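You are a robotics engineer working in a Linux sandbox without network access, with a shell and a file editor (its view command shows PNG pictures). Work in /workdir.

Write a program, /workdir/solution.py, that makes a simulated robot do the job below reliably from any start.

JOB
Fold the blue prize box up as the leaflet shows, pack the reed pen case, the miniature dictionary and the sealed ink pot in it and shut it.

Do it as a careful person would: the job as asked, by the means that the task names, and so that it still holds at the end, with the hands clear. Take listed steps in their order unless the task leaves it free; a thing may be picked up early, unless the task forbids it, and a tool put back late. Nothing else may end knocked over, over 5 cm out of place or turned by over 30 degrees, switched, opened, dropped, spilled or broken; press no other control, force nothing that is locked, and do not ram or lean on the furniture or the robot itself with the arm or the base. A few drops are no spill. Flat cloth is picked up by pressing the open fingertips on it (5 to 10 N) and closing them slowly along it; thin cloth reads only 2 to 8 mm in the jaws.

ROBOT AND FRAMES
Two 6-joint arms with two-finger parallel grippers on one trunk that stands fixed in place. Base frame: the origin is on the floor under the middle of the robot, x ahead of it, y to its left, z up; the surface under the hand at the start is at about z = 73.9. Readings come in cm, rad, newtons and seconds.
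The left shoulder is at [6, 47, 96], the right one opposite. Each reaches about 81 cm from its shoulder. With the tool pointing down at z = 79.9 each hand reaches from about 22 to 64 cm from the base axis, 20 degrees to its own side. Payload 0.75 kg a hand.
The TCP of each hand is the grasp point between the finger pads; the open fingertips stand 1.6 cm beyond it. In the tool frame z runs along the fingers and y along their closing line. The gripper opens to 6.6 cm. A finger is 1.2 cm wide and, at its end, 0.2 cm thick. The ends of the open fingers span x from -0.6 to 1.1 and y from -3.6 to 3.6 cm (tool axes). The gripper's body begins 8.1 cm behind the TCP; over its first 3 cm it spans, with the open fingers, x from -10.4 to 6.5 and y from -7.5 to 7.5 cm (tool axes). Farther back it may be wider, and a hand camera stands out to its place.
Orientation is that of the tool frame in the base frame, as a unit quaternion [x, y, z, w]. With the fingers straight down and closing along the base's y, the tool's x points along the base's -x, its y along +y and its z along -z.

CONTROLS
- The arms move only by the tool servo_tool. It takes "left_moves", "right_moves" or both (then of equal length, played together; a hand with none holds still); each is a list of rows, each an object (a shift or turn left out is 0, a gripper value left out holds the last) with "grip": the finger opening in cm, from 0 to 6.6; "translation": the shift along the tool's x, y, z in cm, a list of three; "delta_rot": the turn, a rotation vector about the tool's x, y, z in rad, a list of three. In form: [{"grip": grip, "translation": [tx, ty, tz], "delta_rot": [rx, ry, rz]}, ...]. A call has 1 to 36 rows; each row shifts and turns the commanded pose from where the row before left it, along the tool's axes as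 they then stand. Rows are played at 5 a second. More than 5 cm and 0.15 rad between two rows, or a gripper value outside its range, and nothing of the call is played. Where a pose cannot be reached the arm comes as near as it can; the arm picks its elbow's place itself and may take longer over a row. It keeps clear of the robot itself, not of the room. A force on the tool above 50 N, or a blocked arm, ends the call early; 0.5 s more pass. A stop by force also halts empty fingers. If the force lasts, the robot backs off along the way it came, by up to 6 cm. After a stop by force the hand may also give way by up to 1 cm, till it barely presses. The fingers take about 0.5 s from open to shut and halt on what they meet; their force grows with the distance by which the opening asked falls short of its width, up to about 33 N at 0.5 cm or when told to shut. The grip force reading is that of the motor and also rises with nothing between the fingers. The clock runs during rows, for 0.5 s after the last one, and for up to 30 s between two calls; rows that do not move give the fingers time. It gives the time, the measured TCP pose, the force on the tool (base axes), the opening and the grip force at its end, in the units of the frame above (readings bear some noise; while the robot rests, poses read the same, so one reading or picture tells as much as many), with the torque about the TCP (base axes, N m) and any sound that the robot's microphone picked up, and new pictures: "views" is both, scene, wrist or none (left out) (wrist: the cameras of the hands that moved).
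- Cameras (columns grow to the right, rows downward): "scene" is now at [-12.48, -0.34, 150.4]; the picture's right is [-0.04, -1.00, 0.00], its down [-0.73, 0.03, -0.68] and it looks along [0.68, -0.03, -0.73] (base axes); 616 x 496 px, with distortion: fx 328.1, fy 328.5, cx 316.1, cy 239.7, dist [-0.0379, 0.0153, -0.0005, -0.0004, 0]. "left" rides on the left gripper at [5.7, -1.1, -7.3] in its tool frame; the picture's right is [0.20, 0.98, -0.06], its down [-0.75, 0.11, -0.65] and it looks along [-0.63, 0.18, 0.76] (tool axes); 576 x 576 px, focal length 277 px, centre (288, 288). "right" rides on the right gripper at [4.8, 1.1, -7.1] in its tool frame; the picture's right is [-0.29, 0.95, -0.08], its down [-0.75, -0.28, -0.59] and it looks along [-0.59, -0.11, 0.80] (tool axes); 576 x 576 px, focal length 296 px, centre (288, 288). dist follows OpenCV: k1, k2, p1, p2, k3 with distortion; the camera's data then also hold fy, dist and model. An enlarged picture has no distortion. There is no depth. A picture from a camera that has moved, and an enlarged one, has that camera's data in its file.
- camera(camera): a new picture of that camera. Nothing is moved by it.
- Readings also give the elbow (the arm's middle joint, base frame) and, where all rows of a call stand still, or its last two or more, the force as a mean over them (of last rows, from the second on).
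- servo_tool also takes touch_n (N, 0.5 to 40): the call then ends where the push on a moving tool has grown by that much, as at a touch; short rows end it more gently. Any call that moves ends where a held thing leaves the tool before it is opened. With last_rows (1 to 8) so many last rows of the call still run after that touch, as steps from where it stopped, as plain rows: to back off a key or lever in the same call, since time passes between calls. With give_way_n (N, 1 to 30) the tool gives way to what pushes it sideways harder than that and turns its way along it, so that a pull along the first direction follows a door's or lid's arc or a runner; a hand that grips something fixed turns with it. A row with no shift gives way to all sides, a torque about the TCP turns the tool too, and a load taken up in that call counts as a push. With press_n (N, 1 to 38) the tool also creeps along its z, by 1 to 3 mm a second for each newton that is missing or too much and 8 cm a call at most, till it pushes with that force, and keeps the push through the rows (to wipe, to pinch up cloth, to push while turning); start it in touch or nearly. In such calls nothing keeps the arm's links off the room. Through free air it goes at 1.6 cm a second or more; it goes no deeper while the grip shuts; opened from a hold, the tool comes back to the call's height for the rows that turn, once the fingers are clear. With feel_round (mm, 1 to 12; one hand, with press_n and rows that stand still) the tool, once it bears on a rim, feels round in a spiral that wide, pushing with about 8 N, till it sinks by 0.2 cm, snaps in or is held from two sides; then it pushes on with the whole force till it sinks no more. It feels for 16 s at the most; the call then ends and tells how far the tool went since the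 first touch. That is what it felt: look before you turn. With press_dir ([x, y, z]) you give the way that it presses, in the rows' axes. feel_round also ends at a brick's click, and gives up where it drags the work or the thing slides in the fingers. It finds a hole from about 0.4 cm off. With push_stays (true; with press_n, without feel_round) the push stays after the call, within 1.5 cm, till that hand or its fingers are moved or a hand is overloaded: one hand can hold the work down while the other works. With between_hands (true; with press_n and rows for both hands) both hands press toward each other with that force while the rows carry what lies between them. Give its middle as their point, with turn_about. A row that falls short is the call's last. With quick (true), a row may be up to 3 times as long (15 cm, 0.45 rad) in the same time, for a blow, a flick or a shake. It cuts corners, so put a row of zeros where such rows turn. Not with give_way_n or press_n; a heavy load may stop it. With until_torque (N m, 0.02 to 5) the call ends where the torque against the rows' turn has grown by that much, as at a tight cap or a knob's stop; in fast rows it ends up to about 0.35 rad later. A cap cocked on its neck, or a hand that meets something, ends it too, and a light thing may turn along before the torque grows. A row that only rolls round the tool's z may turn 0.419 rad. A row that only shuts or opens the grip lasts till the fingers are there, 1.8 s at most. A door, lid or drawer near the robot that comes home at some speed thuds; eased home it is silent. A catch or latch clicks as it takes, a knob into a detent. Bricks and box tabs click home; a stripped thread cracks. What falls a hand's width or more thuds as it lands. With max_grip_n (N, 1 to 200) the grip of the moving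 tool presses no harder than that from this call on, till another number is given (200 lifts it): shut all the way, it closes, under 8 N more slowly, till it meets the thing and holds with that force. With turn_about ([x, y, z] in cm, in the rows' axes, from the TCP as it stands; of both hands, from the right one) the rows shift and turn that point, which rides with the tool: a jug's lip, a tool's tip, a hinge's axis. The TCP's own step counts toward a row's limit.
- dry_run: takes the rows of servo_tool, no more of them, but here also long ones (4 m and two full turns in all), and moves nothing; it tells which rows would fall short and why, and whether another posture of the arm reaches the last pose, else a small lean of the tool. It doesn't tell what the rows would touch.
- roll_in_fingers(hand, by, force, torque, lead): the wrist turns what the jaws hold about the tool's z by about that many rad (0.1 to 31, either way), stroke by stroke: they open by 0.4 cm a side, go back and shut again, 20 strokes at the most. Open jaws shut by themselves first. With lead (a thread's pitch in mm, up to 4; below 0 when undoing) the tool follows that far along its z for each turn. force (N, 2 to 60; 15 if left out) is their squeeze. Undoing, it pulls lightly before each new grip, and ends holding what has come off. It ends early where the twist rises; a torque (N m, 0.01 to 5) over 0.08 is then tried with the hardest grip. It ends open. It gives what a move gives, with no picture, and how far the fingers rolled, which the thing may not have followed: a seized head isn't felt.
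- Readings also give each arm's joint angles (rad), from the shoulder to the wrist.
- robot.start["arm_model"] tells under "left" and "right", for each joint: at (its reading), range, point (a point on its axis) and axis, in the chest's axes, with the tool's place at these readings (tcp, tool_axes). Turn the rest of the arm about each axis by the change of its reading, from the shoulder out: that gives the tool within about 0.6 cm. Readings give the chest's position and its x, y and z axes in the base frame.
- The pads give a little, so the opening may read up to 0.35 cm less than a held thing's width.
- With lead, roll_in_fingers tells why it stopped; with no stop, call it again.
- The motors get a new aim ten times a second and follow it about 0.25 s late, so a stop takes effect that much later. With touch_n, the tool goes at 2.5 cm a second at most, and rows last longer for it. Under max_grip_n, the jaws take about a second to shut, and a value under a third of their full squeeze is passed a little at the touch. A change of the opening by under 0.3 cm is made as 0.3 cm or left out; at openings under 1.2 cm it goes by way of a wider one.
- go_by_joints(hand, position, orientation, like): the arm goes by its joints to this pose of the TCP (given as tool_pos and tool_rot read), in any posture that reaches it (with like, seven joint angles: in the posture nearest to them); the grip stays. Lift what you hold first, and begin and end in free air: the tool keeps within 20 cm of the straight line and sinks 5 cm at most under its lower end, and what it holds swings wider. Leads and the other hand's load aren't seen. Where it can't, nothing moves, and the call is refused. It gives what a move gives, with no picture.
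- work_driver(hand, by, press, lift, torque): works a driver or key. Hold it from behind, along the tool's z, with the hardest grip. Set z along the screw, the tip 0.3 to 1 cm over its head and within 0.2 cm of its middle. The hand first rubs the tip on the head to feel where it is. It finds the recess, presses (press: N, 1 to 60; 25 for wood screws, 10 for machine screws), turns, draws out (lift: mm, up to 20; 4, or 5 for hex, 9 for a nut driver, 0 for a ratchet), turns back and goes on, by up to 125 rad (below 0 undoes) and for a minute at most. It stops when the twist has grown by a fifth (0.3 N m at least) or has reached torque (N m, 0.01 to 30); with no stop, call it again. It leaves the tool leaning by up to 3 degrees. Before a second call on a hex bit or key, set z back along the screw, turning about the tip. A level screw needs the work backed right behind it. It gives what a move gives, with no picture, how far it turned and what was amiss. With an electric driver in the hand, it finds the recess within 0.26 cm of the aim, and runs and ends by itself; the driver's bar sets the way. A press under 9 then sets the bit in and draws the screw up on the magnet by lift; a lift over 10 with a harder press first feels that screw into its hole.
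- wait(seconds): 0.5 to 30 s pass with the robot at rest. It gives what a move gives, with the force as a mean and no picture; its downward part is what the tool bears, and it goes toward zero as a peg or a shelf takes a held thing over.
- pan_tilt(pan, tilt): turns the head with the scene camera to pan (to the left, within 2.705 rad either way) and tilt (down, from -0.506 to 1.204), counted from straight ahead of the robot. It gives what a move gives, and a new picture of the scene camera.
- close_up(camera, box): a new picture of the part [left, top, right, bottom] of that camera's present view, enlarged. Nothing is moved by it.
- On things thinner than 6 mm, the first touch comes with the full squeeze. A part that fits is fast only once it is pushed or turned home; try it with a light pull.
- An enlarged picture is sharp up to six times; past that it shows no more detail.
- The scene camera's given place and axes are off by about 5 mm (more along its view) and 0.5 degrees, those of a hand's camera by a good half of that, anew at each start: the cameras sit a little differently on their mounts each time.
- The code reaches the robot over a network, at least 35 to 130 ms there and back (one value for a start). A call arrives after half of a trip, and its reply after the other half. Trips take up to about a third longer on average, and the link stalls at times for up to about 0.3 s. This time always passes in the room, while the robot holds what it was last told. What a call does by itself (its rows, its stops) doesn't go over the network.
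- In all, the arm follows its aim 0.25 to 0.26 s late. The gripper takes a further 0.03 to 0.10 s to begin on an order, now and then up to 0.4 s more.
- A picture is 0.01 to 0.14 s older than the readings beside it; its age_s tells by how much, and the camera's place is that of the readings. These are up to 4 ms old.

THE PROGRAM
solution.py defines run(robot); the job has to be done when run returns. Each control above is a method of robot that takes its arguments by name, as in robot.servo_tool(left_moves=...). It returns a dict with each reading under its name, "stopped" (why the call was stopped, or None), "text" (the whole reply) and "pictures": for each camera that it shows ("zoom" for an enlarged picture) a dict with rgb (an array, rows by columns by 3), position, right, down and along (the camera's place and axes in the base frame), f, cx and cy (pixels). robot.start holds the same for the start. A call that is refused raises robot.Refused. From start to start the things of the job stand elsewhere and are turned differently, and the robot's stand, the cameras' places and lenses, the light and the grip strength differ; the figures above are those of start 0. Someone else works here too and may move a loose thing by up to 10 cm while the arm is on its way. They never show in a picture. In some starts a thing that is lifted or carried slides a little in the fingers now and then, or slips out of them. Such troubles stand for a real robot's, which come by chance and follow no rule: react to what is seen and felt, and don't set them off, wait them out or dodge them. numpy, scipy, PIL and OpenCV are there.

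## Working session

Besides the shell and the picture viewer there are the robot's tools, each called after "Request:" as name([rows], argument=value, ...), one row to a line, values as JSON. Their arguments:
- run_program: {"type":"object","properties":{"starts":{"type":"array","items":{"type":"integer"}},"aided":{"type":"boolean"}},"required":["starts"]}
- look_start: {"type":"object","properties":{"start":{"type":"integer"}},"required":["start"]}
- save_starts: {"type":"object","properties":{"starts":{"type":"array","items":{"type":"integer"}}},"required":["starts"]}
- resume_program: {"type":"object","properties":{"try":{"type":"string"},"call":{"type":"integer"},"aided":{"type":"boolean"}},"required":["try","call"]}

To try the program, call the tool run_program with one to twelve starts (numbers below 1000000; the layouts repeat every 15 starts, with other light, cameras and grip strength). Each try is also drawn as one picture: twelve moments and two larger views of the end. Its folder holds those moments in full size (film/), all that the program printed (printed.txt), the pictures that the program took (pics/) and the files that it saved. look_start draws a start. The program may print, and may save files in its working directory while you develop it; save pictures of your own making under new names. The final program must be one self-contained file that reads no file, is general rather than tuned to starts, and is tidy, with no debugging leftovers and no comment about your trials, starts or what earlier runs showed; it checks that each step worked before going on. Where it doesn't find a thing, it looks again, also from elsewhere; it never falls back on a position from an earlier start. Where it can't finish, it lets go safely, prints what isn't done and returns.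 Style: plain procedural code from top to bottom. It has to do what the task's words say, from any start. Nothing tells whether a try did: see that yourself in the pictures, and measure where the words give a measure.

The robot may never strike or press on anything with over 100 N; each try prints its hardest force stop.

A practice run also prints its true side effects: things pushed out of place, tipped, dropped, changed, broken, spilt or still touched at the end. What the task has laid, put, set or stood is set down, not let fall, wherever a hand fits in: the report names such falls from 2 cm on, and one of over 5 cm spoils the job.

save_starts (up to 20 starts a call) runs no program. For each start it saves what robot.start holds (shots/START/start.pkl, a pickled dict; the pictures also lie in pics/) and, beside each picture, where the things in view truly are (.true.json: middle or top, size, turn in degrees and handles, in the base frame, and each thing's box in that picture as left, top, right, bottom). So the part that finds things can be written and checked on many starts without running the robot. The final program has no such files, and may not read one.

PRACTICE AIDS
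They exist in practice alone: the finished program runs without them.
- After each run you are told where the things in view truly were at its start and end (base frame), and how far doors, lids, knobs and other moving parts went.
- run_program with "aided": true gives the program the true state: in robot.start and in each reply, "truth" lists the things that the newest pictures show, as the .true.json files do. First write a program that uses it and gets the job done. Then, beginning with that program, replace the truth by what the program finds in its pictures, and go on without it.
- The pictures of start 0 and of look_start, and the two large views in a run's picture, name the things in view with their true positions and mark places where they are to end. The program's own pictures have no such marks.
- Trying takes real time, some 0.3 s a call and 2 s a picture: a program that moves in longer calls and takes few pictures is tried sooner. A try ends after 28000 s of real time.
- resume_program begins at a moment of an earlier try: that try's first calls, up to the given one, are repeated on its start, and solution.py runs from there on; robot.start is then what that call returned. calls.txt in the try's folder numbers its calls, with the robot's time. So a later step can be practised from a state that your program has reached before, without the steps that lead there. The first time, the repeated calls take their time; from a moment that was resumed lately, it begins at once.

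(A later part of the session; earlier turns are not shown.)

Request:
run_program(starts=[121,122,123,124,125,126,127,128,129,130])

```text
start 121: the program ran to its end; ended at 1006 s after 477 calls; force stops 0; side effects: none; picture: runs/137_start121/film.png
truly, at the start (base frame, cm): blue prize box middle [43.0, -15.3, 74.6], turned -11.0 degrees; reed pen case middle [52.8, 30.1, 75.5], turned -13.0 degrees; blue prize box inside top [43.1, -15.1, 74.7], turned -11.0 degrees; miniature dictionary middle [60.3, -39.3, 75.7], turned -96.0 degrees; sealed ink pot middle [45.2, -38.2, 76.1], turned -104.0 degrees; blue prize box left lid wing middle [36.8, 3.7, 74.6], turned to 0.0 degrees (shut 90.0, open 0.0); blue prize box inner wall middle [40.4, -28.8, 74.6], turned to 0.0 degrees (shut 90.0, open 0.0); blue prize box wall top middle [40.8, -26.4, 74.6], turned to -0.0 degrees (shut 90.0, open 0.0); blue prize box left front ear middle [30.7, -22.1, 74.6], turned to -0.0 degrees (shut 90.0, open 0.0); blue prize box front wall middle [41.3, -24.0, 74.6], turned to -0.0 degrees (shut 90.0, open 0.0); blue prize box left back ear middle [34.2, -4.6, 74.6], turned to 0.0 degrees (shut 90.0, open 0.0); blue prize box lid middle [46.4, 1.5, 74.6], turned to -0.0 degrees (shut 90.0, open 0.0); blue prize box back wall middle [44.8, -6.6, 74.6], turned to -0.0 degrees (shut 90.0, open 0.0); blue prize box lid flap middle [47.9, 9.2, 74.6], turned to 0.0 degrees (shut 90.0, open 0.0); blue prize box left side middle [32.4, -13.2, 74.6], turned to 0.0 degrees (shut 90.0, open 0.0); blue prize box right front ear middle [51.9, -26.3, 74.6], turned to -0.0 degrees (shut 90.0, open 0.0)
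truly, at the end (base frame, cm): blue prize box middle [38.6, -5.7, 74.6], turned 2.0 degrees; reed pen case middle [39.0, -1.2, 75.8], turned 0.0 degrees; blue prize box inside top [38.6, -5.5, 74.7], turned 2.0 degrees; blue prize box wall top middle [38.9, -12.1, 78.9], turned to 87.9 degrees (shut 90.0, open 0.0); blue prize box left front ear middle [32.9, -12.3, 76.7], turned to 89.5 degrees (shut 90.0, open 0.0); blue prize box front wall middle [38.9, -12.4, 76.7], turned to 89.3 degrees (shut 90.0, open 0.0); blue prize box inner wall middle [38.8, -11.7, 76.8], turned to 91.2 degrees (shut 90.0, open 0.0); blue prize box lid flap middle [38.8, -11.2, 76.7], turned to 84.6 degrees (shut 90.0, open 0.0); blue prize box left side middle [30.0, -6.0, 76.7], turned to 89.5 degrees (shut 90.0, open 0.0); wooden spindle middle [31.4, -82.0, 82.4], turned -109.0 degrees; blue prize box left lid wing middle [30.5, -5.5, 77.0], turned to 92.8 degrees (shut 90.0, open 0.0); blue prize box lid middle [38.6, -5.0, 78.6], turned to 95.0 degrees (shut 90.0, open 0.0)
truly, parts that move: blue prize box left lid wing turns from 90 (shut) to 0 (open) degrees: 0 at the start, 0 to 157.3 on the way, 92.8 at the end; blue prize box inner wall turns from 90 (shut) to 0 (open) degrees: 0 at the start, -0.8 to 112.2 on the way, 91.2 at the end; blue prize box wall top turns from 90 (shut) to 0 (open) degrees: -0 at the start, -0 to 97.6 on the way, 87.9 at the end; blue prize box left front ear turns from 90 (shut) to 0 (open) degrees: -0 at the start, -27.9 to 147.4 on the way, 89.5 at the end; blue prize box front wall turns from 90 (shut) to 0 (open) degrees: -0 at the start, -0.1 to 92.5 on the way, 89.3 at the end; blue prize box left back ear turns from 90 (shut) to 0 (open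) degrees: 0 at the start, -27.9 to 144.3 on the way, 89.9 at the end; blue prize box lid turns from 90 (shut) to 0 (open) degrees: -0 at the start, -1.9 to 95 on the way, 95 at the end; blue prize box back wall turns from 90 (shut) to 0 (open) degrees: -0 at the start, -0.6 to 90.6 on the way, 87.6 at the end
The box is folded, packed and shut.

start 122: the program ran to its end; ended at 1077 s after 511 calls; force stops 0; side effects: none; picture: runs/137_start122/film.png
truly, at the start (base frame, cm): blue prize box middle [44.9, -3.7, 73.3], turned -10.0 degrees; reed pen case middle [47.9, 38.5, 74.3], turned 14.0 degrees; blue prize box inside top [44.9, -3.5, 73.5], turned -10.0 degrees; miniature dictionary middle [58.4, -27.9, 74.6], turned -91.0 degrees; sealed ink pot middle [38.2, -31.2, 74.9], turned -74.0 degrees; blue prize box left back ear middle [35.7, 6.8, 73.3], turned to 0.0 degrees (shut 90.0, open 0.0); blue prize box left lid wing middle [38.2, 15.2, 73.3], turned to 0.0 degrees (shut 90.0, open 0.0); blue prize box left side middle [34.2, -1.8, 73.3], turned to 0.0 degrees (shut 90.0, open 0.0); blue prize box inner wall middle [42.5, -17.2, 73.3], turned to 0.0 degrees (shut 90.0, open 0.0); blue prize box back wall middle [46.4, 5.0, 73.3], turned to -0.0 degrees (shut 90.0, open 0.0); blue prize box wall top middle [42.9, -14.8, 73.3], turned to -0.0 degrees (shut 90.0, open 0.0); blue prize box lid middle [47.8, 13.2, 73.3], turned to -0.0 degrees (shut 90.0, open 0.0); blue prize box right front ear middle [53.9, -14.4, 73.3], turned to -0.0 degrees (shut 90.0, open 0.0); blue prize box front wall middle [43.3, -12.4, 73.3], turned to -0.0 degrees (shut 90.0, open 0.0); blue prize box left front ear middle [32.7, -10.7, 73.3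], turned to -0.0 degrees (shut 90.0, open 0.0); blue prize box lid flap middle [49.2, 20.9, 73.3], turned to 0.0 degrees (shut 90.0, open 0.0)
truly, at the end (base frame, cm): blue prize box middle [39.1, -6.6, 73.3], turned 1.0 degrees; reed pen case middle [39.2, -2.2, 74.6], turned 1.0 degrees; blue prize box inside top [39.1, -6.5, 73.5], turned 1.0 degrees; blue prize box wall top middle [39.2, -13.0, 77.6], turned to 91.1 degrees (shut 90.0, open 0.0); blue prize box front wall middle [39.3, -13.3, 75.5], turned to 89.3 degrees (shut 90.0, open 0.0); blue prize box inner wall middle [39.2, -12.6, 75.5], turned to 88.0 degrees (shut 90.0, open 0.0); blue prize box lid flap middle [39.2, -12.2, 75.3], turned to 83.9 degrees (shut 90.0, open 0.0); blue prize box left side middle [30.4, -6.9, 75.5], turned to 90.0 degrees (shut 90.0, open 0.0); blue prize box left lid wing middle [30.9, -6.3, 75.7], turned to 92.3 degrees (shut 90.0, open 0.0); blue prize box lid middle [39.1, -5.9, 77.3], turned to 95.6 degrees (shut 90.0, open 0.0)
truly, parts that move: blue prize box left back ear turns from 90 (shut) to 0 (open) degrees: 0 at the start, -70.2 to 147.2 on the way, 89.4 at the end; blue prize box left lid wing turns from 90 (shut) to 0 (open) degrees: 0 at the start, 0 to 155.9 on the way, 92.3 at the end; blue prize box left side turns from 90 (shut) to 0 (open) degrees: 0 at the start, 0 to 158.2 on the way, 90 at the end; blue prize box inner wall turns from 90 (shut) to 0 (open) degrees: 0 at the start, -0.9 to 110.2 on the way, 88 at the end; blue prize box back wall turns from 90 (shut) to 0 (open) degrees: -0 at the start, -0.5 to 90.6 on the way, 87.3 at the end; blue prize box wall top turns from 90 (shut) to 0 (open) degrees: -0 at the start, -0 to 97.3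 on the way, 91.1 at the end; blue prize box lid turns from 90 (shut) to 0 (open) degrees: -0 at the start, -0.4 to 95.6 on the way, 95.6 at the end; blue prize box right front ear turns from 90 (shut) to 0 (open) degrees: -0 at the start, -27.9 to 148.8 on the way, 89.5 at the end
The box is folded, packed and shut.

start 123: the program ran to its end; ended at 1201 s after 545 calls; force stops 1, the hardest at 50 N; side effects: none; picture: runs/137_start123/film.png
truly, at the start (base frame, cm): blue prize box middle [44.5, -13.6, 74.5], turned 8.0 degrees; reed pen case middle [46.8, 25.6, 75.5], turned 26.0 degrees; blue prize box inside top [44.4, -13.4, 74.7], turned 8.0 degrees; miniature dictionary middle [60.0, -43.0, 75.7], turned -70.0 degrees; sealed ink pot middle [43.1, -34.9, 76.1], turned -120.0 degrees; blue prize box left lid wing middle [32.3, 2.2, 74.5], turned to 0.0 degrees (shut 90.0, open 0.0); blue prize box lid middle [42.0, 3.4, 74.5], turned to -0.0 degrees (shut 90.0, open 0.0); blue prize box lid flap middle [40.9, 11.1, 74.5], turned to 0.0 degrees (shut 90.0, open 0.0); blue prize box left back ear middle [32.5, -6.5, 74.5], turned to 0.0 degrees (shut 90.0, open 0.0); blue prize box back wall middle [43.2, -4.9, 74.5], turned to -0.0 degrees (shut 90.0, open 0.0); blue prize box right lid wing middle [51.7, 5.0, 74.5], turned to 0.0 degrees (shut 90.0, open 0.0); blue prize box left side middle [33.8, -15.1, 74.5], turned to 0.0 degrees (shut 90.0, open 0.0); blue prize box right back ear middle [53.9, -3.4, 74.5], turned to 0.0 degrees (shut 90.0, open 0.0); blue prize box left front ear middle [35.1, -24.1, 74.5], turned to -0.0 degrees (shut 90.0, open 0.0); blue prize box wall top middle [46.1, -24.8, 74.5], turned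 to -0.0 degrees (shut 90.0, open 0.0); blue prize box front wall middle [45.7, -22.3, 74.5], turned to -0.0 degrees (shut 90.0, open 0.0)
truly, at the end (base frame, cm): blue prize box middle [38.7, -6.2, 74.5], turned 4.0 degrees; reed pen case middle [38.3, -1.7, 75.8], turned 1.0 degrees; blue prize box inside top [38.6, -6.0, 74.7], turned 4.0 degrees; blue prize box wall top middle [39.1, -12.5, 78.8], turned to 87.6 degrees (shut 90.0, open 0.0); blue prize box front wall middle [39.1, -12.8, 76.7], turned to 89.3 degrees (shut 90.0, open 0.0); blue prize box inner wall middle [39.1, -12.1, 76.7], turned to 91.4 degrees (shut 90.0, open 0.0); blue prize box lid flap middle [39.0, -11.7, 76.8], turned to 85.2 degrees (shut 90.0, open 0.0); blue prize box left side middle [30.0, -6.8, 76.7], turned to 89.4 degrees (shut 90.0, open 0.0); blue prize box left lid wing middle [30.6, -6.2, 77.1], turned to 94.6 degrees (shut 90.0, open 0.0); blue prize box lid middle [38.6, -5.5, 78.7], turned to 94.3 degrees (shut 90.0, open 0.0)
truly, parts that move: blue prize box left lid wing turns from 90 (shut) to 0 (open) degrees: 0 at the start, 0 to 160 on the way, 94.6 at the end; blue prize box lid turns from 90 (shut) to 0 (open) degrees: -0 at the start, -0.9 to 94.3 on the way, 94.3 at the end; blue prize box lid flap turns from 90 (shut) to 0 (open) degrees: 0 at the start, -7.6 to 100.4 on the way, 85.2 at the end; blue prize box left back ear turns from 90 (shut) to 0 (open) degrees: 0 at the start, -23.5 to 147.3 on the way, 89.8 at the end; blue prize box back wall turns from 90 (shut) to 0 (open) degrees: -0 at the start, -0.6 to 90.6 on the way, 87.5 at the end; blue prize box right lid wing turns from 90 (shut) to 0 (open) degrees: 0 at the start, 0 to 155.2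 on the way, 91.8 at the end; blue prize box left side turns from 90 (shut) to 0 (open) degrees: 0 at the start, 0 to 144.5 on the way, 89.4 at the end; blue prize box right back ear turns from 90 (shut) to 0 (open) degrees: 0 at the start, -11.3 to 147.1 on the way, 89.8 at the end
roll front: stopped in row 1 (left hand): the force on the tool passed its limit at 50 N (the readings are from after the stop); the commanded pose is now the measured one
The box is folded, packed and shut.

start 124: the program ran to its end; ended at 1039 s after 505 calls; force stops 0; side effects: none; picture: runs/137_start124/film.png
truly, at the start (base frame, cm): blue prize box middle [43.6, -11.6, 74.1], turned 26.0 degrees; reed pen case middle [57.6, 34.9, 75.0], turned 16.0 degrees; blue prize box inside top [43.5, -11.5, 74.2], turned 26.0 degrees; miniature dictionary middle [52.2, -32.3, 75.3], turned -94.0 degrees; sealed ink pot middle [42.1, -37.6, 75.4], turned -116.0 degrees; blue prize box lid flap middle [32.7, 10.9, 74.1], turned to 0.0 degrees (shut 90.0, open 0.0); blue prize box lid middle [36.2, 3.8, 74.1], turned to -0.0 degrees (shut 90.0, open 0.0); blue prize box left front ear middle [37.8, -24.5, 74.1], turned to -0.0 degrees (shut 90.0, open 0.0); blue prize box left side middle [33.9, -16.3, 74.1], turned to 0.0 degrees (shut 90.0, open 0.0); blue prize box right lid wing middle [44.9, 8.3, 74.1], turned to 0.0 degrees (shut 90.0, open 0.0); blue prize box left lid wing middle [27.2, -0.2, 74.1], turned to 0.0 degrees (shut 90.0, open 0.0); blue prize box front wall middle [47.5, -19.6, 74.1], turned to -0.0 degrees (shut 90.0, open 0.0); blue prize box back wall middle [39.8, -3.7, 74.1], turned to -0.0 degrees (shut 90.0, open 0.0); blue prize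 box wall top middle [48.5, -21.8, 74.1], turned to -0.0 degrees (shut 90.0, open 0.0); blue prize box inner wall middle [49.6, -24.0, 74.1], turned to 0.0 degrees (shut 90.0, open 0.0); blue prize box left back ear middle [30.1, -8.4, 74.1], turned to 0.0 degrees (shut 90.0, open 0.0)
truly, at the end (base frame, cm): blue prize box middle [40.0, -5.7, 74.1], turned 1.0 degrees; reed pen case middle [39.9, -1.5, 75.3], turned 0.0 degrees; blue prize box inside top [40.0, -5.5, 74.2], turned 1.0 degrees; blue prize box wall top middle [40.1, -12.0, 78.4], turned to 88.4 degrees (shut 90.0, open 0.0); blue prize box front wall middle [40.1, -12.4, 76.2], turned to 89.3 degrees (shut 90.0, open 0.0); blue prize box inner wall middle [40.1, -11.7, 76.3], turned to 90.7 degrees (shut 90.0, open 0.0); blue prize box lid flap middle [40.1, -11.2, 76.2], turned to 84.8 degrees (shut 90.0, open 0.0); blue prize box left side middle [31.3, -5.9, 76.2], turned to 89.4 degrees (shut 90.0, open 0.0); blue prize box left lid wing middle [31.8, -5.4, 76.5], turned to 92.7 degrees (shut 90.0, open 0.0)
truly, parts that move: blue prize box lid flap turns from 90 (shut) to 0 (open) degrees: 0 at the start, -7.8 to 101.1 on the way, 84.8 at the end; blue prize box lid turns from 90 (shut) to 0 (open) degrees: -0 at the start, -0.4 to 94.7 on the way, 94.7 at the end; blue prize box left front ear turns from 90 (shut) to 0 (open) degrees: -0 at the start, -34 to 148.4 on the way, 89.5 at the end; blue prize box left side turns from 90 (shut) to 0 (open) degrees: 0 at the start, -7.9 to 147.9 on the way, 89.4 at the end; blue prize box right lid wing turns from 90 (shut) to 0 (open) degrees: 0 at the start, 0 to 160.6 on the way, 93.6 at the end; blue prize box left lid wing turns from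 90 (shut) to 0 (open) degrees: 0 at the start, 0 to 157.2 on the way, 92.7 at the end; blue prize box front wall turns from 90 (shut) to 0 (open) degrees: -0 at the start, -0.1 to 92.1 on the way, 89.3 at the end; blue prize box back wall turns from 90 (shut) to 0 (open) degrees: -0 at the start, -0.4 to 90.6 on the way, 88.2 at the end
make room miniature dictionary: the grip has missed
The box is folded, packed and shut.

start 125: the program ran to its end; ended at 1123 s after 529 calls; force stops 0; side effects: none; picture: runs/137_start125/film.png
truly, at the start (base frame, cm): blue prize box middle [46.7, -11.1, 74.7], turned 5.0 degrees; reed pen case middle [50.6, 27.3, 75.7], turned -39.0 degrees; blue prize box inside top [46.7, -10.9, 74.9], turned 5.0 degrees; miniature dictionary middle [51.7, -36.5, 75.8], turned -123.0 degrees; sealed ink pot middle [39.5, -40.1, 76.2], turned -124.0 degrees; blue prize box left lid wing middle [35.3, 5.4, 74.7], turned to 0.0 degrees (shut 90.0, open 0.0); blue prize box left back ear middle [35.1, -3.3, 74.7], turned to 0.0 degrees (shut 90.0, open 0.0); blue prize box left front ear middle [36.7, -21.1, 74.7], turned to -0.0 degrees (shut 90.0, open 0.0); blue prize box left side middle [35.9, -12.1, 74.7], turned to 0.0 degrees (shut 90.0, open 0.0); blue prize box lid middle [45.1, 6.0, 74.7], turned to -0.0 degrees (shut 90.0, open 0.0); blue prize box inner wall middle [47.9, -24.8, 74.7], turned to 0.0 degrees (shut 90.0, open 0.0); blue prize box wall top middle [47.7, -22.3, 74.7], turned to -0.0 degrees (shut 90.0, open 0.0); blue prize box front wall middle [47.5, -19.9, 74.7], turned to -0.0 degrees (shut 90.0, open 0.0); blue prize box back wall middle [45.9, -2.3, 74.7], turned to -0.0 degrees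 (shut 90.0, open 0.0); blue prize box lid flap middle [44.4, 13.8, 74.7], turned to 0.0 degrees (shut 90.0, open 0.0); blue prize box right lid wing middle [54.8, 7.1, 74.7], turned to 0.0 degrees (shut 90.0, open 0.0)
truly, at the end (base frame, cm): blue prize box middle [39.1, -6.1, 74.7], turned 3.0 degrees; reed pen case middle [39.1, -1.9, 76.0], turned 3.0 degrees; blue prize box inside top [39.0, -6.0, 74.9], turned 3.0 degrees; blue prize box wall top middle [39.4, -12.5, 79.1], turned to 84.7 degrees (shut 90.0, open 0.0); blue prize box front wall middle [39.4, -12.8, 76.9], turned to 89.3 degrees (shut 90.0, open 0.0); blue prize box inner wall middle [39.4, -12.1, 77.0], turned to 94.4 degrees (shut 90.0, open 0.0); blue prize box lid flap middle [39.4, -11.6, 76.7], turned to 84.0 degrees (shut 90.0, open 0.0); blue prize box left side middle [30.4, -6.6, 76.9], turned to 89.7 degrees (shut 90.0, open 0.0); blue prize box left lid wing middle [30.9, -6.1, 77.1], turned to 90.5 degrees (shut 90.0, open 0.0); blue prize box lid middle [39.0, -5.4, 78.7], turned to 95.5 degrees (shut 90.0, open 0.0)
truly, parts that move: blue prize box left lid wing turns from 90 (shut) to 0 (open) degrees: 0 at the start, 0 to 153.1 on the way, 90.5 at the end; blue prize box left back ear turns from 90 (shut) to 0 (open) degrees: 0 at the start, -17.8 to 144.4 on the way, 89.4 at the end; blue prize box left front ear turns from 90 (shut) to 0 (open) degrees: -0 at the start, -17.8 to 144.8 on the way, 89.5 at the end; blue prize box left side turns from 90 (shut) to 0 (open) degrees: 0 at the start, 0 to 142.3 on the way, 89.7 at the end; blue prize box lid turns from 90 (shut) to 0 (open) degrees: -0 at the start, -0.2 to 95.5 on the way, 95.5 at the end; blue prize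 box inner wall turns from 90 (shut) to 0 (open) degrees: 0 at the start, -0.9 to 110.1 on the way, 94.4 at the end; blue prize box wall top turns from 90 (shut) to 0 (open) degrees: -0 at the start, -0 to 93.7 on the way, 84.7 at the end; blue prize box front wall turns from 90 (shut) to 0 (open) degrees: -0 at the start, -0.1 to 92 on the way, 89.3 at the end
pack sealed ink pot: the grip has missed
The box is folded, packed and shut.

start 126: the program ran to its end; ended at 982 s after 462 calls; force stops 0; side effects: none; picture: runs/137_start126/film.png
truly, at the start (base frame, cm): blue prize box middle [40.3, -6.4, 74.6], turned 4.0 degrees; reed pen case middle [40.1, 31.8, 75.5], turned 10.0 degrees; blue prize box inside top [40.3, -6.2, 74.7], turned 4.0 degrees; miniature dictionary middle [50.1, -36.1, 75.8], turned -127.0 degrees; sealed ink pot middle [54.5, -25.7, 76.2], turned -128.0 degrees; blue prize box back wall middle [39.7, 2.4, 74.6], turned to -0.0 degrees (shut 90.0, open 0.0); blue prize box lid middle [39.2, 10.7, 74.6], turned to -0.0 degrees (shut 90.0, open 0.0); blue prize box left lid wing middle [29.4, 10.3, 74.6], turned to 0.0 degrees (shut 90.0, open 0.0); blue prize box left back ear middle [29.0, 1.6, 74.6], turned to 0.0 degrees (shut 90.0, open 0.0); blue prize box inner wall middle [41.3, -20.1, 74.6], turned to 0.0 degrees (shut 90.0, open 0.0); blue prize box wall top middle [41.1, -17.7, 74.6], turned to -0.0 degrees (shut 90.0, open 0.0); blue prize box front wall middle [40.9, -15.2, 74.6], turned to -0.0 degrees (shut 90.0, open 0.0); blue prize box lid flap middle [38.6, 18.5, 74.6], turned to 0.0 degrees (shut 90.0, open 0.0); blue prize box left side middle [29.6, -7.1, 74.6], turned to 0.0 degrees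 (shut 90.0, open 0.0); blue prize box right lid wing middle [48.9, 11.6, 74.6], turned to 0.0 degrees (shut 90.0, open 0.0); blue prize box left front ear middle [30.2, -16.2, 74.6], turned to -0.0 degrees (shut 90.0, open 0.0)
truly, at the end (base frame, cm): blue prize box middle [38.7, -5.6, 74.6], turned -1.0 degrees; reed pen case middle [38.7, -1.5, 75.8], turned -2.0 degrees; blue prize box inside top [38.7, -5.5, 74.7], turned -1.0 degrees; blue prize box wall top middle [38.6, -12.0, 78.9], turned to 88.8 degrees (shut 90.0, open 0.0); wooden spindle middle [43.5, -75.5, 83.5], turned -85.0 degrees; blue prize box front wall middle [38.6, -12.3, 76.7], turned to 89.3 degrees (shut 90.0, open 0.0); blue prize box inner wall middle [38.6, -11.6, 76.8], turned to 90.3 degrees (shut 90.0, open 0.0); blue prize box lid flap middle [38.6, -11.1, 76.9], turned to 85.3 degrees (shut 90.0, open 0.0); wooden spindle middle [43.9, -80.0, 83.5], turned -85.0 degrees; blue prize box left side middle [30.0, -5.5, 76.7], turned to 89.7 degrees (shut 90.0, open 0.0)
truly, parts that move: blue prize box back wall turns from 90 (shut) to 0 (open) degrees: -0 at the start, -0.3 to 90.6 on the way, 87.2 at the end; blue prize box lid turns from 90 (shut) to 0 (open) degrees: -0 at the start, -1.1 to 94.2 on the way, 94.2 at the end; blue prize box left lid wing turns from 90 (shut) to 0 (open) degrees: 0 at the start, 0 to 157.3 on the way, 92.8 at the end; blue prize box left back ear turns from 90 (shut) to 0 (open) degrees: 0 at the start, -48.2 to 146.1 on the way, 89.3 at the end; blue prize box inner wall turns from 90 (shut) to 0 (open) degrees: 0 at the start, -1.2 to 109.7 on the way, 90.3 at the end; blue prize box wall top turns from 90 (shut) to 0 (open) degrees: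 -0 at the start, -0 to 97.7 on the way, 88.8 at the end; blue prize box front wall turns from 90 (shut) to 0 (open) degrees: -0 at the start, -0.1 to 91 on the way, 89.3 at the end; blue prize box lid flap turns from 90 (shut) to 0 (open) degrees: 0 at the start, -5.8 to 99.6 on the way, 85.3 at the end
The box is folded, packed and shut.

start 127: the program ran to its end; ended at 1023 s after 477 calls; force stops 0; side effects: none; picture: runs/137_start127/film.png
truly, at the start (base frame, cm): blue prize box middle [44.2, -18.8, 75.0], turned 4.0 degrees; reed pen case middle [47.4, 19.0, 75.9], turned 10.0 degrees; blue prize box inside top [44.2, -18.6, 75.1], turned 4.0 degrees; miniature dictionary middle [53.6, -39.7, 76.2], turned -66.0 degrees; sealed ink pot middle [45.1, -41.8, 76.5], turned -88.0 degrees; blue prize box left lid wing middle [33.3, -2.0, 75.0], turned to 0.0 degrees (shut 90.0, open 0.0); blue prize box lid middle [43.1, -1.7, 75.0], turned to -0.0 degrees (shut 90.0, open 0.0); blue prize box lid flap middle [42.6, 6.2, 75.0], turned to 0.0 degrees (shut 90.0, open 0.0); blue prize box left back ear middle [32.9, -10.7, 75.0], turned to 0.0 degrees (shut 90.0, open 0.0); blue prize box back wall middle [43.6, -9.9, 75.0], turned to -0.0 degrees (shut 90.0, open 0.0); blue prize box right lid wing middle [52.9, -0.8, 75.0], turned to 0.0 degrees (shut 90.0, open 0.0); blue prize box left side middle [33.4, -19.5, 75.0], turned to 0.0 degrees (shut 90.0, open 0.0); blue prize box right back ear middle [54.4, -9.3, 75.0], turned to 0.0 degrees (shut 90.0, open 0.0); blue prize box inner wall middle [45.1, -32.5, 75.0], turned to 0.0 degrees (shut 90.0, open 0.0); blue prize box left front ear middle [34.0, -28.5, 75.0], turned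 to -0.0 degrees (shut 90.0, open 0.0); blue prize box wall top middle [45.0, -30.0, 75.0], turned to -0.0 degrees (shut 90.0, open 0.0)
truly, at the end (base frame, cm): blue prize box middle [39.6, -5.0, 75.0], turned 1.0 degrees; reed pen case middle [39.4, -0.8, 76.2], turned 2.0 degrees; blue prize box inside top [39.6, -4.9, 75.1], turned 1.0 degrees; blue prize box wall top middle [39.8, -11.4, 79.3], turned to 87.6 degrees (shut 90.0, open 0.0); blue prize box left front ear middle [33.8, -11.5, 77.2], turned to 89.5 degrees (shut 90.0, open 0.0); blue prize box front wall middle [39.8, -11.7, 77.2], turned to 89.3 degrees (shut 90.0, open 0.0); blue prize box inner wall middle [39.8, -11.0, 77.2], turned to 91.4 degrees (shut 90.0, open 0.0); blue prize box lid flap middle [39.8, -10.6, 77.1], turned to 85.5 degrees (shut 90.0, open 0.0); wooden spindle middle [26.9, -81.2, 83.4], turned -91.0 degrees; blue prize box left side middle [31.0, -5.3, 77.2], turned to 89.5 degrees (shut 90.0, open 0.0); blue prize box left lid wing middle [31.6, -4.8, 77.5], turned to 95.4 degrees (shut 90.0, open 0.0); blue prize box lid middle [39.6, -4.4, 79.1], turned to 94.2 degrees (shut 90.0, open 0.0)
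truly, parts that move: blue prize box left lid wing turns from 90 (shut) to 0 (open) degrees: 0 at the start, 0 to 160.9 on the way, 95.4 at the end; blue prize box lid turns from 90 (shut) to 0 (open) degrees: -0 at the start, -1 to 94.2 on the way, 94.2 at the end; blue prize box lid flap turns from 90 (shut) to 0 (open) degrees: 0 at the start, -10.1 to 104.3 on the way, 85.5 at the end; blue prize box left back ear turns from 90 (shut) to 0 (open) degrees: 0 at the start, -27.9 to 145.9 on the way, 91.1 at the end; blue prize box back wall turns from 90 (shut) to 0 (open) degrees: -0 at the start, -0.5 to 90.6 on the way, 89.7 at the end; blue prize box right lid wing turns from 90 (shut) to 0 (open) degrees: 0 at the start, 0 to 157.6 on the way, 93.7 at the end; blue prize box left side turns from 90 (shut) to 0 (open) degrees: 0 at the start, 0 to 146.3 on the way, 89.5 at the end; blue prize box right back ear turns from 90 (shut) to 0 (open) degrees: 0 at the start, -27.7 to 147.4 on the way, 91.1 at the end
The box is folded, packed and shut.

start 128: the program ran to its end; ended at 1099 s after 533 calls; force stops 0; side effects: none; picture: runs/137_start128/film.png
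truly, at the start (base frame, cm): blue prize box middle [47.6, -10.0, 73.1], turned 17.0 degrees; reed pen case middle [47.5, 34.0, 74.1], turned -17.0 degrees; blue prize box inside top [47.5, -9.8, 73.3], turned 17.0 degrees; miniature dictionary middle [66.7, -18.4, 74.4], turned -54.0 degrees; sealed ink pot middle [54.6, -28.8, 74.6], turned -79.0 degrees; blue prize box lid flap middle [40.5, 14.0, 73.1], turned to 0.0 degrees (shut 90.0, open 0.0); blue prize box left lid wing middle [33.2, 3.9, 73.1], turned to 0.0 degrees (shut 90.0, open 0.0); blue prize box lid middle [42.7, 6.4, 73.1], turned to -0.0 degrees (shut 90.0, open 0.0); blue prize box left side middle [37.2, -13.1, 73.1], turned to 0.0 degrees (shut 90.0, open 0.0); blue prize box left front ear middle [39.8, -21.7, 73.1], turned to -0.0 degrees (shut 90.0, open 0.0); blue prize box left back ear middle [34.7, -4.7, 73.1], turned to 0.0 degrees (shut 90.0, open 0.0); blue prize box back wall middle [45.1, -1.5, 73.1], turned to -0.0 degrees (shut 90.0, open 0.0); blue prize box right lid wing middle [52.0, 9.5, 73.1], turned to 0.0 degrees (shut 90.0, open 0.0); blue prize box front wall middle [50.1, -18.4, 73.1], turned to -0.0 degrees (shut 90.0, open 0.0); blue prize box wall top middle [50.8, -20.8, 73.1], turned to -0.0 degrees (shut 90.0, open 0.0); blue prize box right back ear middle [55.4, 1.5, 73.1], turned to 0.0 degrees (shut 90.0, open 0.0)
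truly, at the end (base frame, cm): blue prize box middle [39.9, -6.5, 73.1], turned 0.0 degrees; reed pen case middle [40.3, -2.3, 74.4], turned 0.0 degrees; blue prize box inside top [39.9, -6.3, 73.3], turned 0.0 degrees; blue prize box wall top middle [39.9, -12.9, 77.5], turned to 89.6 degrees (shut 90.0, open 0.0); blue prize box front wall middle [39.9, -13.2, 75.3], turned to 89.3 degrees (shut 90.0, open 0.0); blue prize box inner wall middle [39.9, -12.5, 75.3], turned to 89.4 degrees (shut 90.0, open 0.0); blue prize box lid flap middle [39.9, -12.0, 75.2], turned to 84.4 degrees (shut 90.0, open 0.0); blue prize box left side middle [31.3, -6.5, 75.3], turned to 89.9 degrees (shut 90.0, open 0.0); wooden spindle middle [52.0, -76.0, 81.5], turned -116.0 degrees; blue prize box left lid wing middle [31.8, -6.0, 75.6], turned to 92.9 degrees (shut 90.0, open 0.0); blue prize box lid middle [39.9, -5.8, 77.2], turned to 95.1 degrees (shut 90.0, open 0.0)
truly, parts that move: blue prize box lid flap turns from 90 (shut) to 0 (open) degrees: 0 at the start, -8.7 to 98.3 on the way, 84.4 at the end; blue prize box left lid wing turns from 90 (shut) to 0 (open) degrees: 0 at the start, 0 to 157.1 on the way, 92.9 at the end; blue prize box lid turns from 90 (shut) to 0 (open) degrees: -0 at the start, -0.2 to 95.1 on the way, 95.1 at the end; blue prize box left side turns from 90 (shut) to 0 (open) degrees: 0 at the start, 0 to 156.7 on the way, 89.9 at the end; blue prize box left front ear turns from 90 (shut) to 0 (open) degrees: -0 at the start, -66 to 147 on the way, 89.5 at the end; blue prize box left back ear turns from 90 (shut) to 0 (open) degrees: 0 at the start, -65.9 to 148 on the way, 89.3 at the end; blue prize box back wall turns from 90 (shut) to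 0 (open) degrees: -0 at the start, -0.5 to 90.6 on the way, 87.2 at the end; blue prize box right lid wing turns from 90 (shut) to 0 (open) degrees: 0 at the start, 0 to 154.8 on the way, 91.5 at the end
make room sealed ink pot: it is no longer there
make room sealed ink pot: the grip has missed
The box is folded, packed and shut.

start 129: the program ran to its end; ended at 1008 s after 462 calls; force stops 0; side effects: none; picture: runs/137_start129/film.png
truly, at the start (base frame, cm): blue prize box middle [49.0, -7.7, 74.9], turned 4.0 degrees; reed pen case middle [56.9, 27.8, 75.9], turned -32.0 degrees; blue prize box inside top [48.9, -7.5, 75.1], turned 4.0 degrees; miniature dictionary middle [56.7, -33.8, 76.1], turned -91.0 degrees; sealed ink pot middle [30.9, -35.5, 76.4], turned -85.0 degrees; blue prize box inner wall middle [50.0, -21.4, 74.9], turned to 0.0 degrees (shut 90.0, open 0.0); blue prize box wall top middle [49.8, -19.0, 74.9], turned to -0.0 degrees (shut 90.0, open 0.0); blue prize box left front ear middle [38.9, -17.5, 74.9], turned to -0.0 degrees (shut 90.0, open 0.0); blue prize box front wall middle [49.6, -16.5, 74.9], turned to -0.0 degrees (shut 90.0, open 0.0); blue prize box left lid wing middle [37.9, 8.9, 74.9], turned to 0.0 degrees (shut 90.0, open 0.0); blue prize box left back ear middle [37.5, 0.3, 74.9], turned to 0.0 degrees (shut 90.0, open 0.0); blue prize box right front ear middle [60.4, -15.9, 74.9], turned to -0.0 degrees (shut 90.0, open 0.0); blue prize box left side middle [38.2, -8.5, 74.9], turned to 0.0 degrees (shut 90.0, open 0.0); blue prize box lid middle [47.7, 9.4, 74.9], turned to -0.0 degrees (shut 90.0, open 0.0); blue prize box lid flap middle [47.1, 17.2, 74.9], turned to 0.0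 degrees (shut 90.0, open 0.0); blue prize box back wall middle [48.3, 1.1, 74.9], turned to -0.0 degrees (shut 90.0, open 0.0)
truly, at the end (base frame, cm): blue prize box middle [39.5, -6.6, 74.9], turned 3.0 degrees; reed pen case middle [39.7, -2.0, 76.2], turned 2.0 degrees; blue prize box left front ear middle [33.9, -13.3, 77.1], turned to 89.5 degrees (shut 90.0, open 0.0); blue prize box wall top middle [39.9, -12.9, 79.3], turned to 86.1 degrees (shut 90.0, open 0.0); blue prize box front wall middle [39.9, -13.3, 77.1], turned to 89.3 degrees (shut 90.0, open 0.0); blue prize box inner wall middle [39.9, -12.6, 77.2], turned to 92.9 degrees (shut 90.0, open 0.0); blue prize box lid flap middle [39.8, -12.1, 77.3], turned to 85.8 degrees (shut 90.0, open 0.0); blue prize box left side middle [30.8, -7.1, 77.1], turned to 89.3 degrees (shut 90.0, open 0.0); blue prize box left lid wing middle [31.4, -6.6, 77.5], turned to 92.6 degrees (shut 90.0, open 0.0); blue prize box lid middle [39.5, -5.9, 79.1], turned to 93.7 degrees (shut 90.0, open 0.0)
truly, parts that move: blue prize box inner wall turns from 90 (shut) to 0 (open) degrees: 0 at the start, -1 to 121.6 on the way, 92.9 at the end; blue prize box wall top turns from 90 (shut) to 0 (open) degrees: -0 at the start, -0 to 90.1 on the way, 86.1 at the end; blue prize box left front ear turns from 90 (shut) to 0 (open) degrees: -0 at the start, -27.9 to 147.7 on the way, 89.5 at the end; blue prize box front wall turns from 90 (shut) to 0 (open) degrees: -0 at the start, -0.1 to 91 on the way, 89.3 at the end; blue prize box left lid wing turns from 90 (shut) to 0 (open) degrees: 0 at the start, 0 to 157.2 on the way, 92.6 at the end; blue prize box left back ear turns from 90 (shut) to 0 (open) degrees: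 0 at the start, -27.9 to 145 on the way, 90.6 at the end; blue prize box right front ear turns from 90 (shut) to 0 (open) degrees: -0 at the start, -13.4 to 146.5 on the way, 89.5 at the end; blue prize box left side turns from 90 (shut) to 0 (open) degrees: 0 at the start, 0 to 146.5 on the way, 89.3 at the end
The box is folded, packed and shut.

start 130: the program ran to its end; ended at 1023 s after 494 calls; force stops 0; side effects: none; picture: runs/137_start130/film.png
truly, at the start (base frame, cm): blue prize box middle [42.3, -16.5, 74.7], turned -9.0 degrees; reed pen case middle [52.0, 20.1, 75.7], turned -10.0 degrees; blue prize box inside top [42.3, -16.4, 74.9], turned -9.0 degrees; miniature dictionary middle [60.5, -35.7, 75.9], turned -59.0 degrees; sealed ink pot middle [34.9, -35.2, 76.2], turned -122.0 degrees; blue prize box left lid wing middle [35.3, 2.2, 74.7], turned to 0.0 degrees (shut 90.0, open 0.0); blue prize box left back ear middle [33.0, -6.2, 74.7], turned to 0.0 degrees (shut 90.0, open 0.0); blue prize box left side middle [31.6, -14.9, 74.7], turned to 0.0 degrees (shut 90.0, open 0.0); blue prize box left front ear middle [30.2, -23.8, 74.7], turned to -0.0 degrees (shut 90.0, open 0.0); blue prize box inner wall middle [40.2, -30.1, 74.7], turned to 0.0 degrees (shut 90.0, open 0.0); blue prize box lid middle [44.9, 0.4, 74.7], turned to -0.0 degrees (shut 90.0, open 0.0); blue prize box wall top middle [40.6, -27.7, 74.7], turned to -0.0 degrees (shut 90.0, open 0.0); blue prize box back wall middle [43.7, -7.8, 74.7], turned to -0.0 degrees (shut 90.0, open 0.0); blue prize box front wall middle [40.9, -25.2, 74.7], turned to -0.0 degrees (shut 90.0, open 0.0); blue prize box lid flap middle [46.2, 8.2, 74.7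], turned to 0.0 degrees (shut 90.0, open 0.0); blue prize box right front ear middle [51.6, -27.1, 74.7], turned to -0.0 degrees (shut 90.0, open 0.0)
truly, at the end (base frame, cm): blue prize box middle [39.3, -6.2, 74.7], turned 2.0 degrees; reed pen case middle [39.6, -1.9, 76.0], turned 2.0 degrees; blue prize box inside top [39.3, -6.0, 74.9], turned 2.0 degrees; blue prize box wall top middle [39.5, -12.5, 79.1], turned to 88.8 degrees (shut 90.0, open 0.0); blue prize box front wall middle [39.5, -12.9, 76.9], turned to 89.3 degrees (shut 90.0, open 0.0); blue prize box inner wall middle [39.5, -12.2, 77.0], turned to 90.3 degrees (shut 90.0, open 0.0); blue prize box lid flap middle [39.4, -11.7, 77.1], turned to 85.4 degrees (shut 90.0, open 0.0); blue prize box left side middle [30.6, -6.5, 76.9], turned to 89.3 degrees (shut 90.0, open 0.0); blue prize box left lid wing middle [31.1, -6.0, 77.3], turned to 91.8 degrees (shut 90.0, open 0.0); blue prize box lid middle [39.3, -5.5, 78.9], turned to 94.1 degrees (shut 90.0, open 0.0)
truly, parts that move: blue prize box left lid wing turns from 90 (shut) to 0 (open) degrees: 0 at the start, 0 to 155.5 on the way, 91.8 at the end; blue prize box left back ear turns from 90 (shut) to 0 (open) degrees: 0 at the start, -22.4 to 145.7 on the way, 89.6 at the end; blue prize box left side turns from 90 (shut) to 0 (open) degrees: 0 at the start, 0 to 144 on the way, 89.3 at the end; blue prize box left front ear turns from 90 (shut) to 0 (open) degrees: -0 at the start, -22.4 to 146.1 on the way, 89.5 at the end; blue prize box inner wall turns from 90 (shut) to 0 (open) degrees: 0 at the start, -1 to 109 on the way, 90.3 at the end; blue prize box lid turns from 90 (shut) to 0 (open) degrees: -0 at the start,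 -1.6 to 94.1 on the way, 94.1 at the end; blue prize box wall top turns from 90 (shut) to 0 (open) degrees: -0 at the start, -0 to 97.8 on the way, 88.8 at the end; blue prize box back wall turns from 90 (shut) to 0 (open) degrees: -0 at the start, -0.3 to 90.6 on the way, 87.4 at the end
make room sealed ink pot: it is no longer there
The box is folded, packed and shut.
```

```bash
cd /workdir; cp solution.py solution_137.py.bak; python3 - <<'E'
import glob,os
from PIL import Image,ImageDraw
W,H=330,266; sheet=Image.new('RGB',(5*W,4*H))
for i,s in enumerate(range(121,131)):
    fs=sorted(glob.glob('runs/137_start%d/pics/*.png'%s),key=lambda f:int(os.path.basename(f).split('_')[0]))
    k=max(j for j,f in enumerate(fs) if 'right' in f)
    for r,f in enumerate((fs[k+3],fs[-1])):
        im=Image.open(f).convert('RGB').resize((W,H),Image.LANCZOS); ImageDraw.Draw(im).text((4,4),str(s),fill='red')
        sheet.paste(im,((i%5)*W,(i//5*2+r)*H))
sheet.save('view/a.png')
E
cat runs/137_start1*/printed.txt | sort | uniq -c | cut -c1-140
```

```text
     10 The box is folded, packed and shut.
      1 make room miniature dictionary: the grip has missed
      2 make room sealed ink pot: it is no longer there
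      1 make room sealed ink pot: the grip has missed
      1 pack sealed ink pot: the grip has missed
      1 roll front: stopped in row 1 (left hand): the force on the tool passed its limit at 50 N (the readings are from after the stop); the
```

View /workdir/view/a.png

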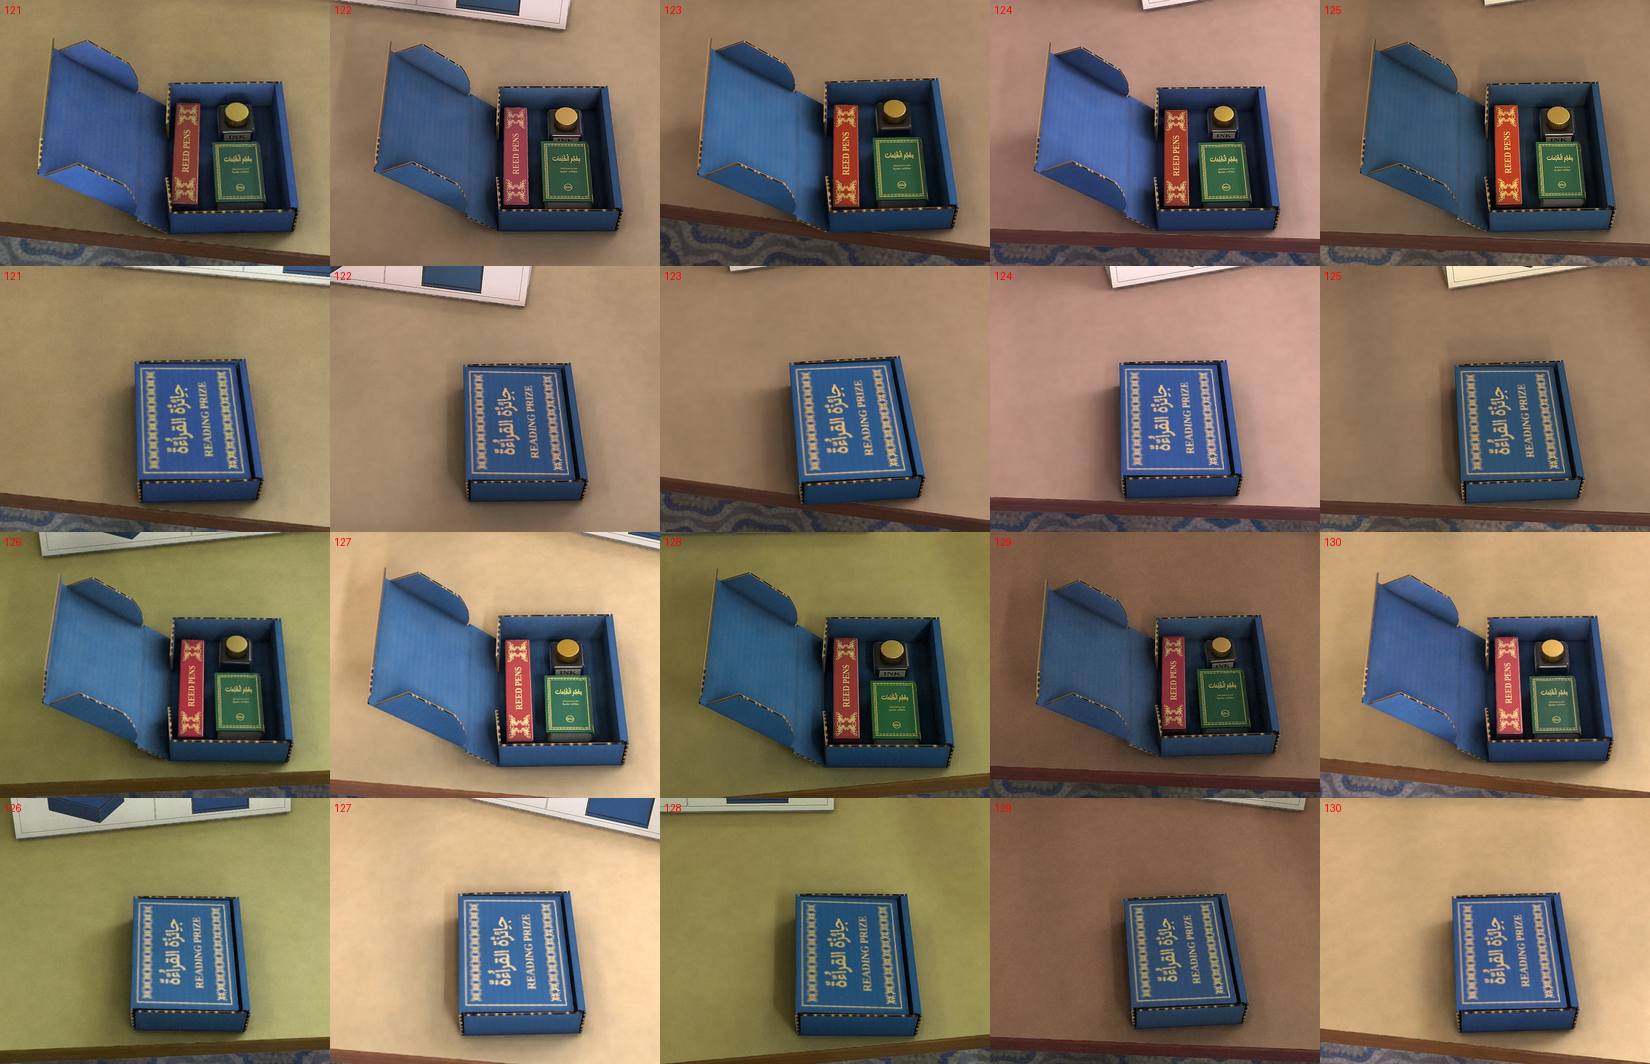

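```bash
cd /workdir && cmp solution.py runs/137_start130/solution.py && echo same; rm -f solution_137.py.bak; grep -n -i -E "trial|earlier|debug|todo|truth|start [0-9]|run [0-9]|tested|open\(|pickle|imwrite|\.save" solution.py; grep -n "print(" solution.py | cut -c1-130; grep -n -E "^(import|from|class) " solution.py; grep -o "#.*" solution.py | sed 's/-\{5,\}//' | cut -c1-120
```

```text
same
1068:            print(f'{what}: {trouble}')
1812:            print(f'Could not {step}. Not done:', ', '.join(s.__name__.replace('_', ' ') for s in STAGES[i:]))
1816:                print(f'The hands could not be drawn away: {trouble}')
1818:    print('The box is folded, packed and shut.')
1:import re
2:from itertools import product
4:import cv2
5:import numpy as np
6:from scipy.ndimage import binary_opening, maximum_filter
7:from scipy.optimize import least_squares
8:from scipy.spatial.transform import Rotation as Rot
1050:class GiveUp(Exception):
#  poses
#  the box
# Box frame: origin in the middle of the floor's card, x to the far side, y to the lid, z up.
#  the arms
#  pictures
#  moving
# a hard press takes the arm's weight off shoulder and elbow
#  finding the blank, and the hands' true places
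#  finding the things
# A thing is a block: its pose has x along its length and the origin in the middle of its underside.
#  working at the box
#  moving the things
# the head's camera has found it in this very place once more
#  folding
# from crease to edge, place along the crease, the hand's heading, span, press, roll, squeezes to try in turn
# turn of the box, place along the crease, distance from it, the fingers' angle to it, bend
#  the job
```

```bash
cd /workdir && ls -la solution.py && wc -l solution.py && python3 -c "import ast;t=ast.parse(open('solution.py').read());print([n.name for n in t.body if isinstance(n,ast.FunctionDef) and n.name=='run'])" && (grep -nE "open\(|pickle|imwrite|imread|truth|np\.load|np\.save" solution.py || echo "no file access or truth use")
```

```text
-rw-r--r-- 1 agent agent 80726 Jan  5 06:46 solution.py
1818 solution.py
['run']
no file access or truth use
```

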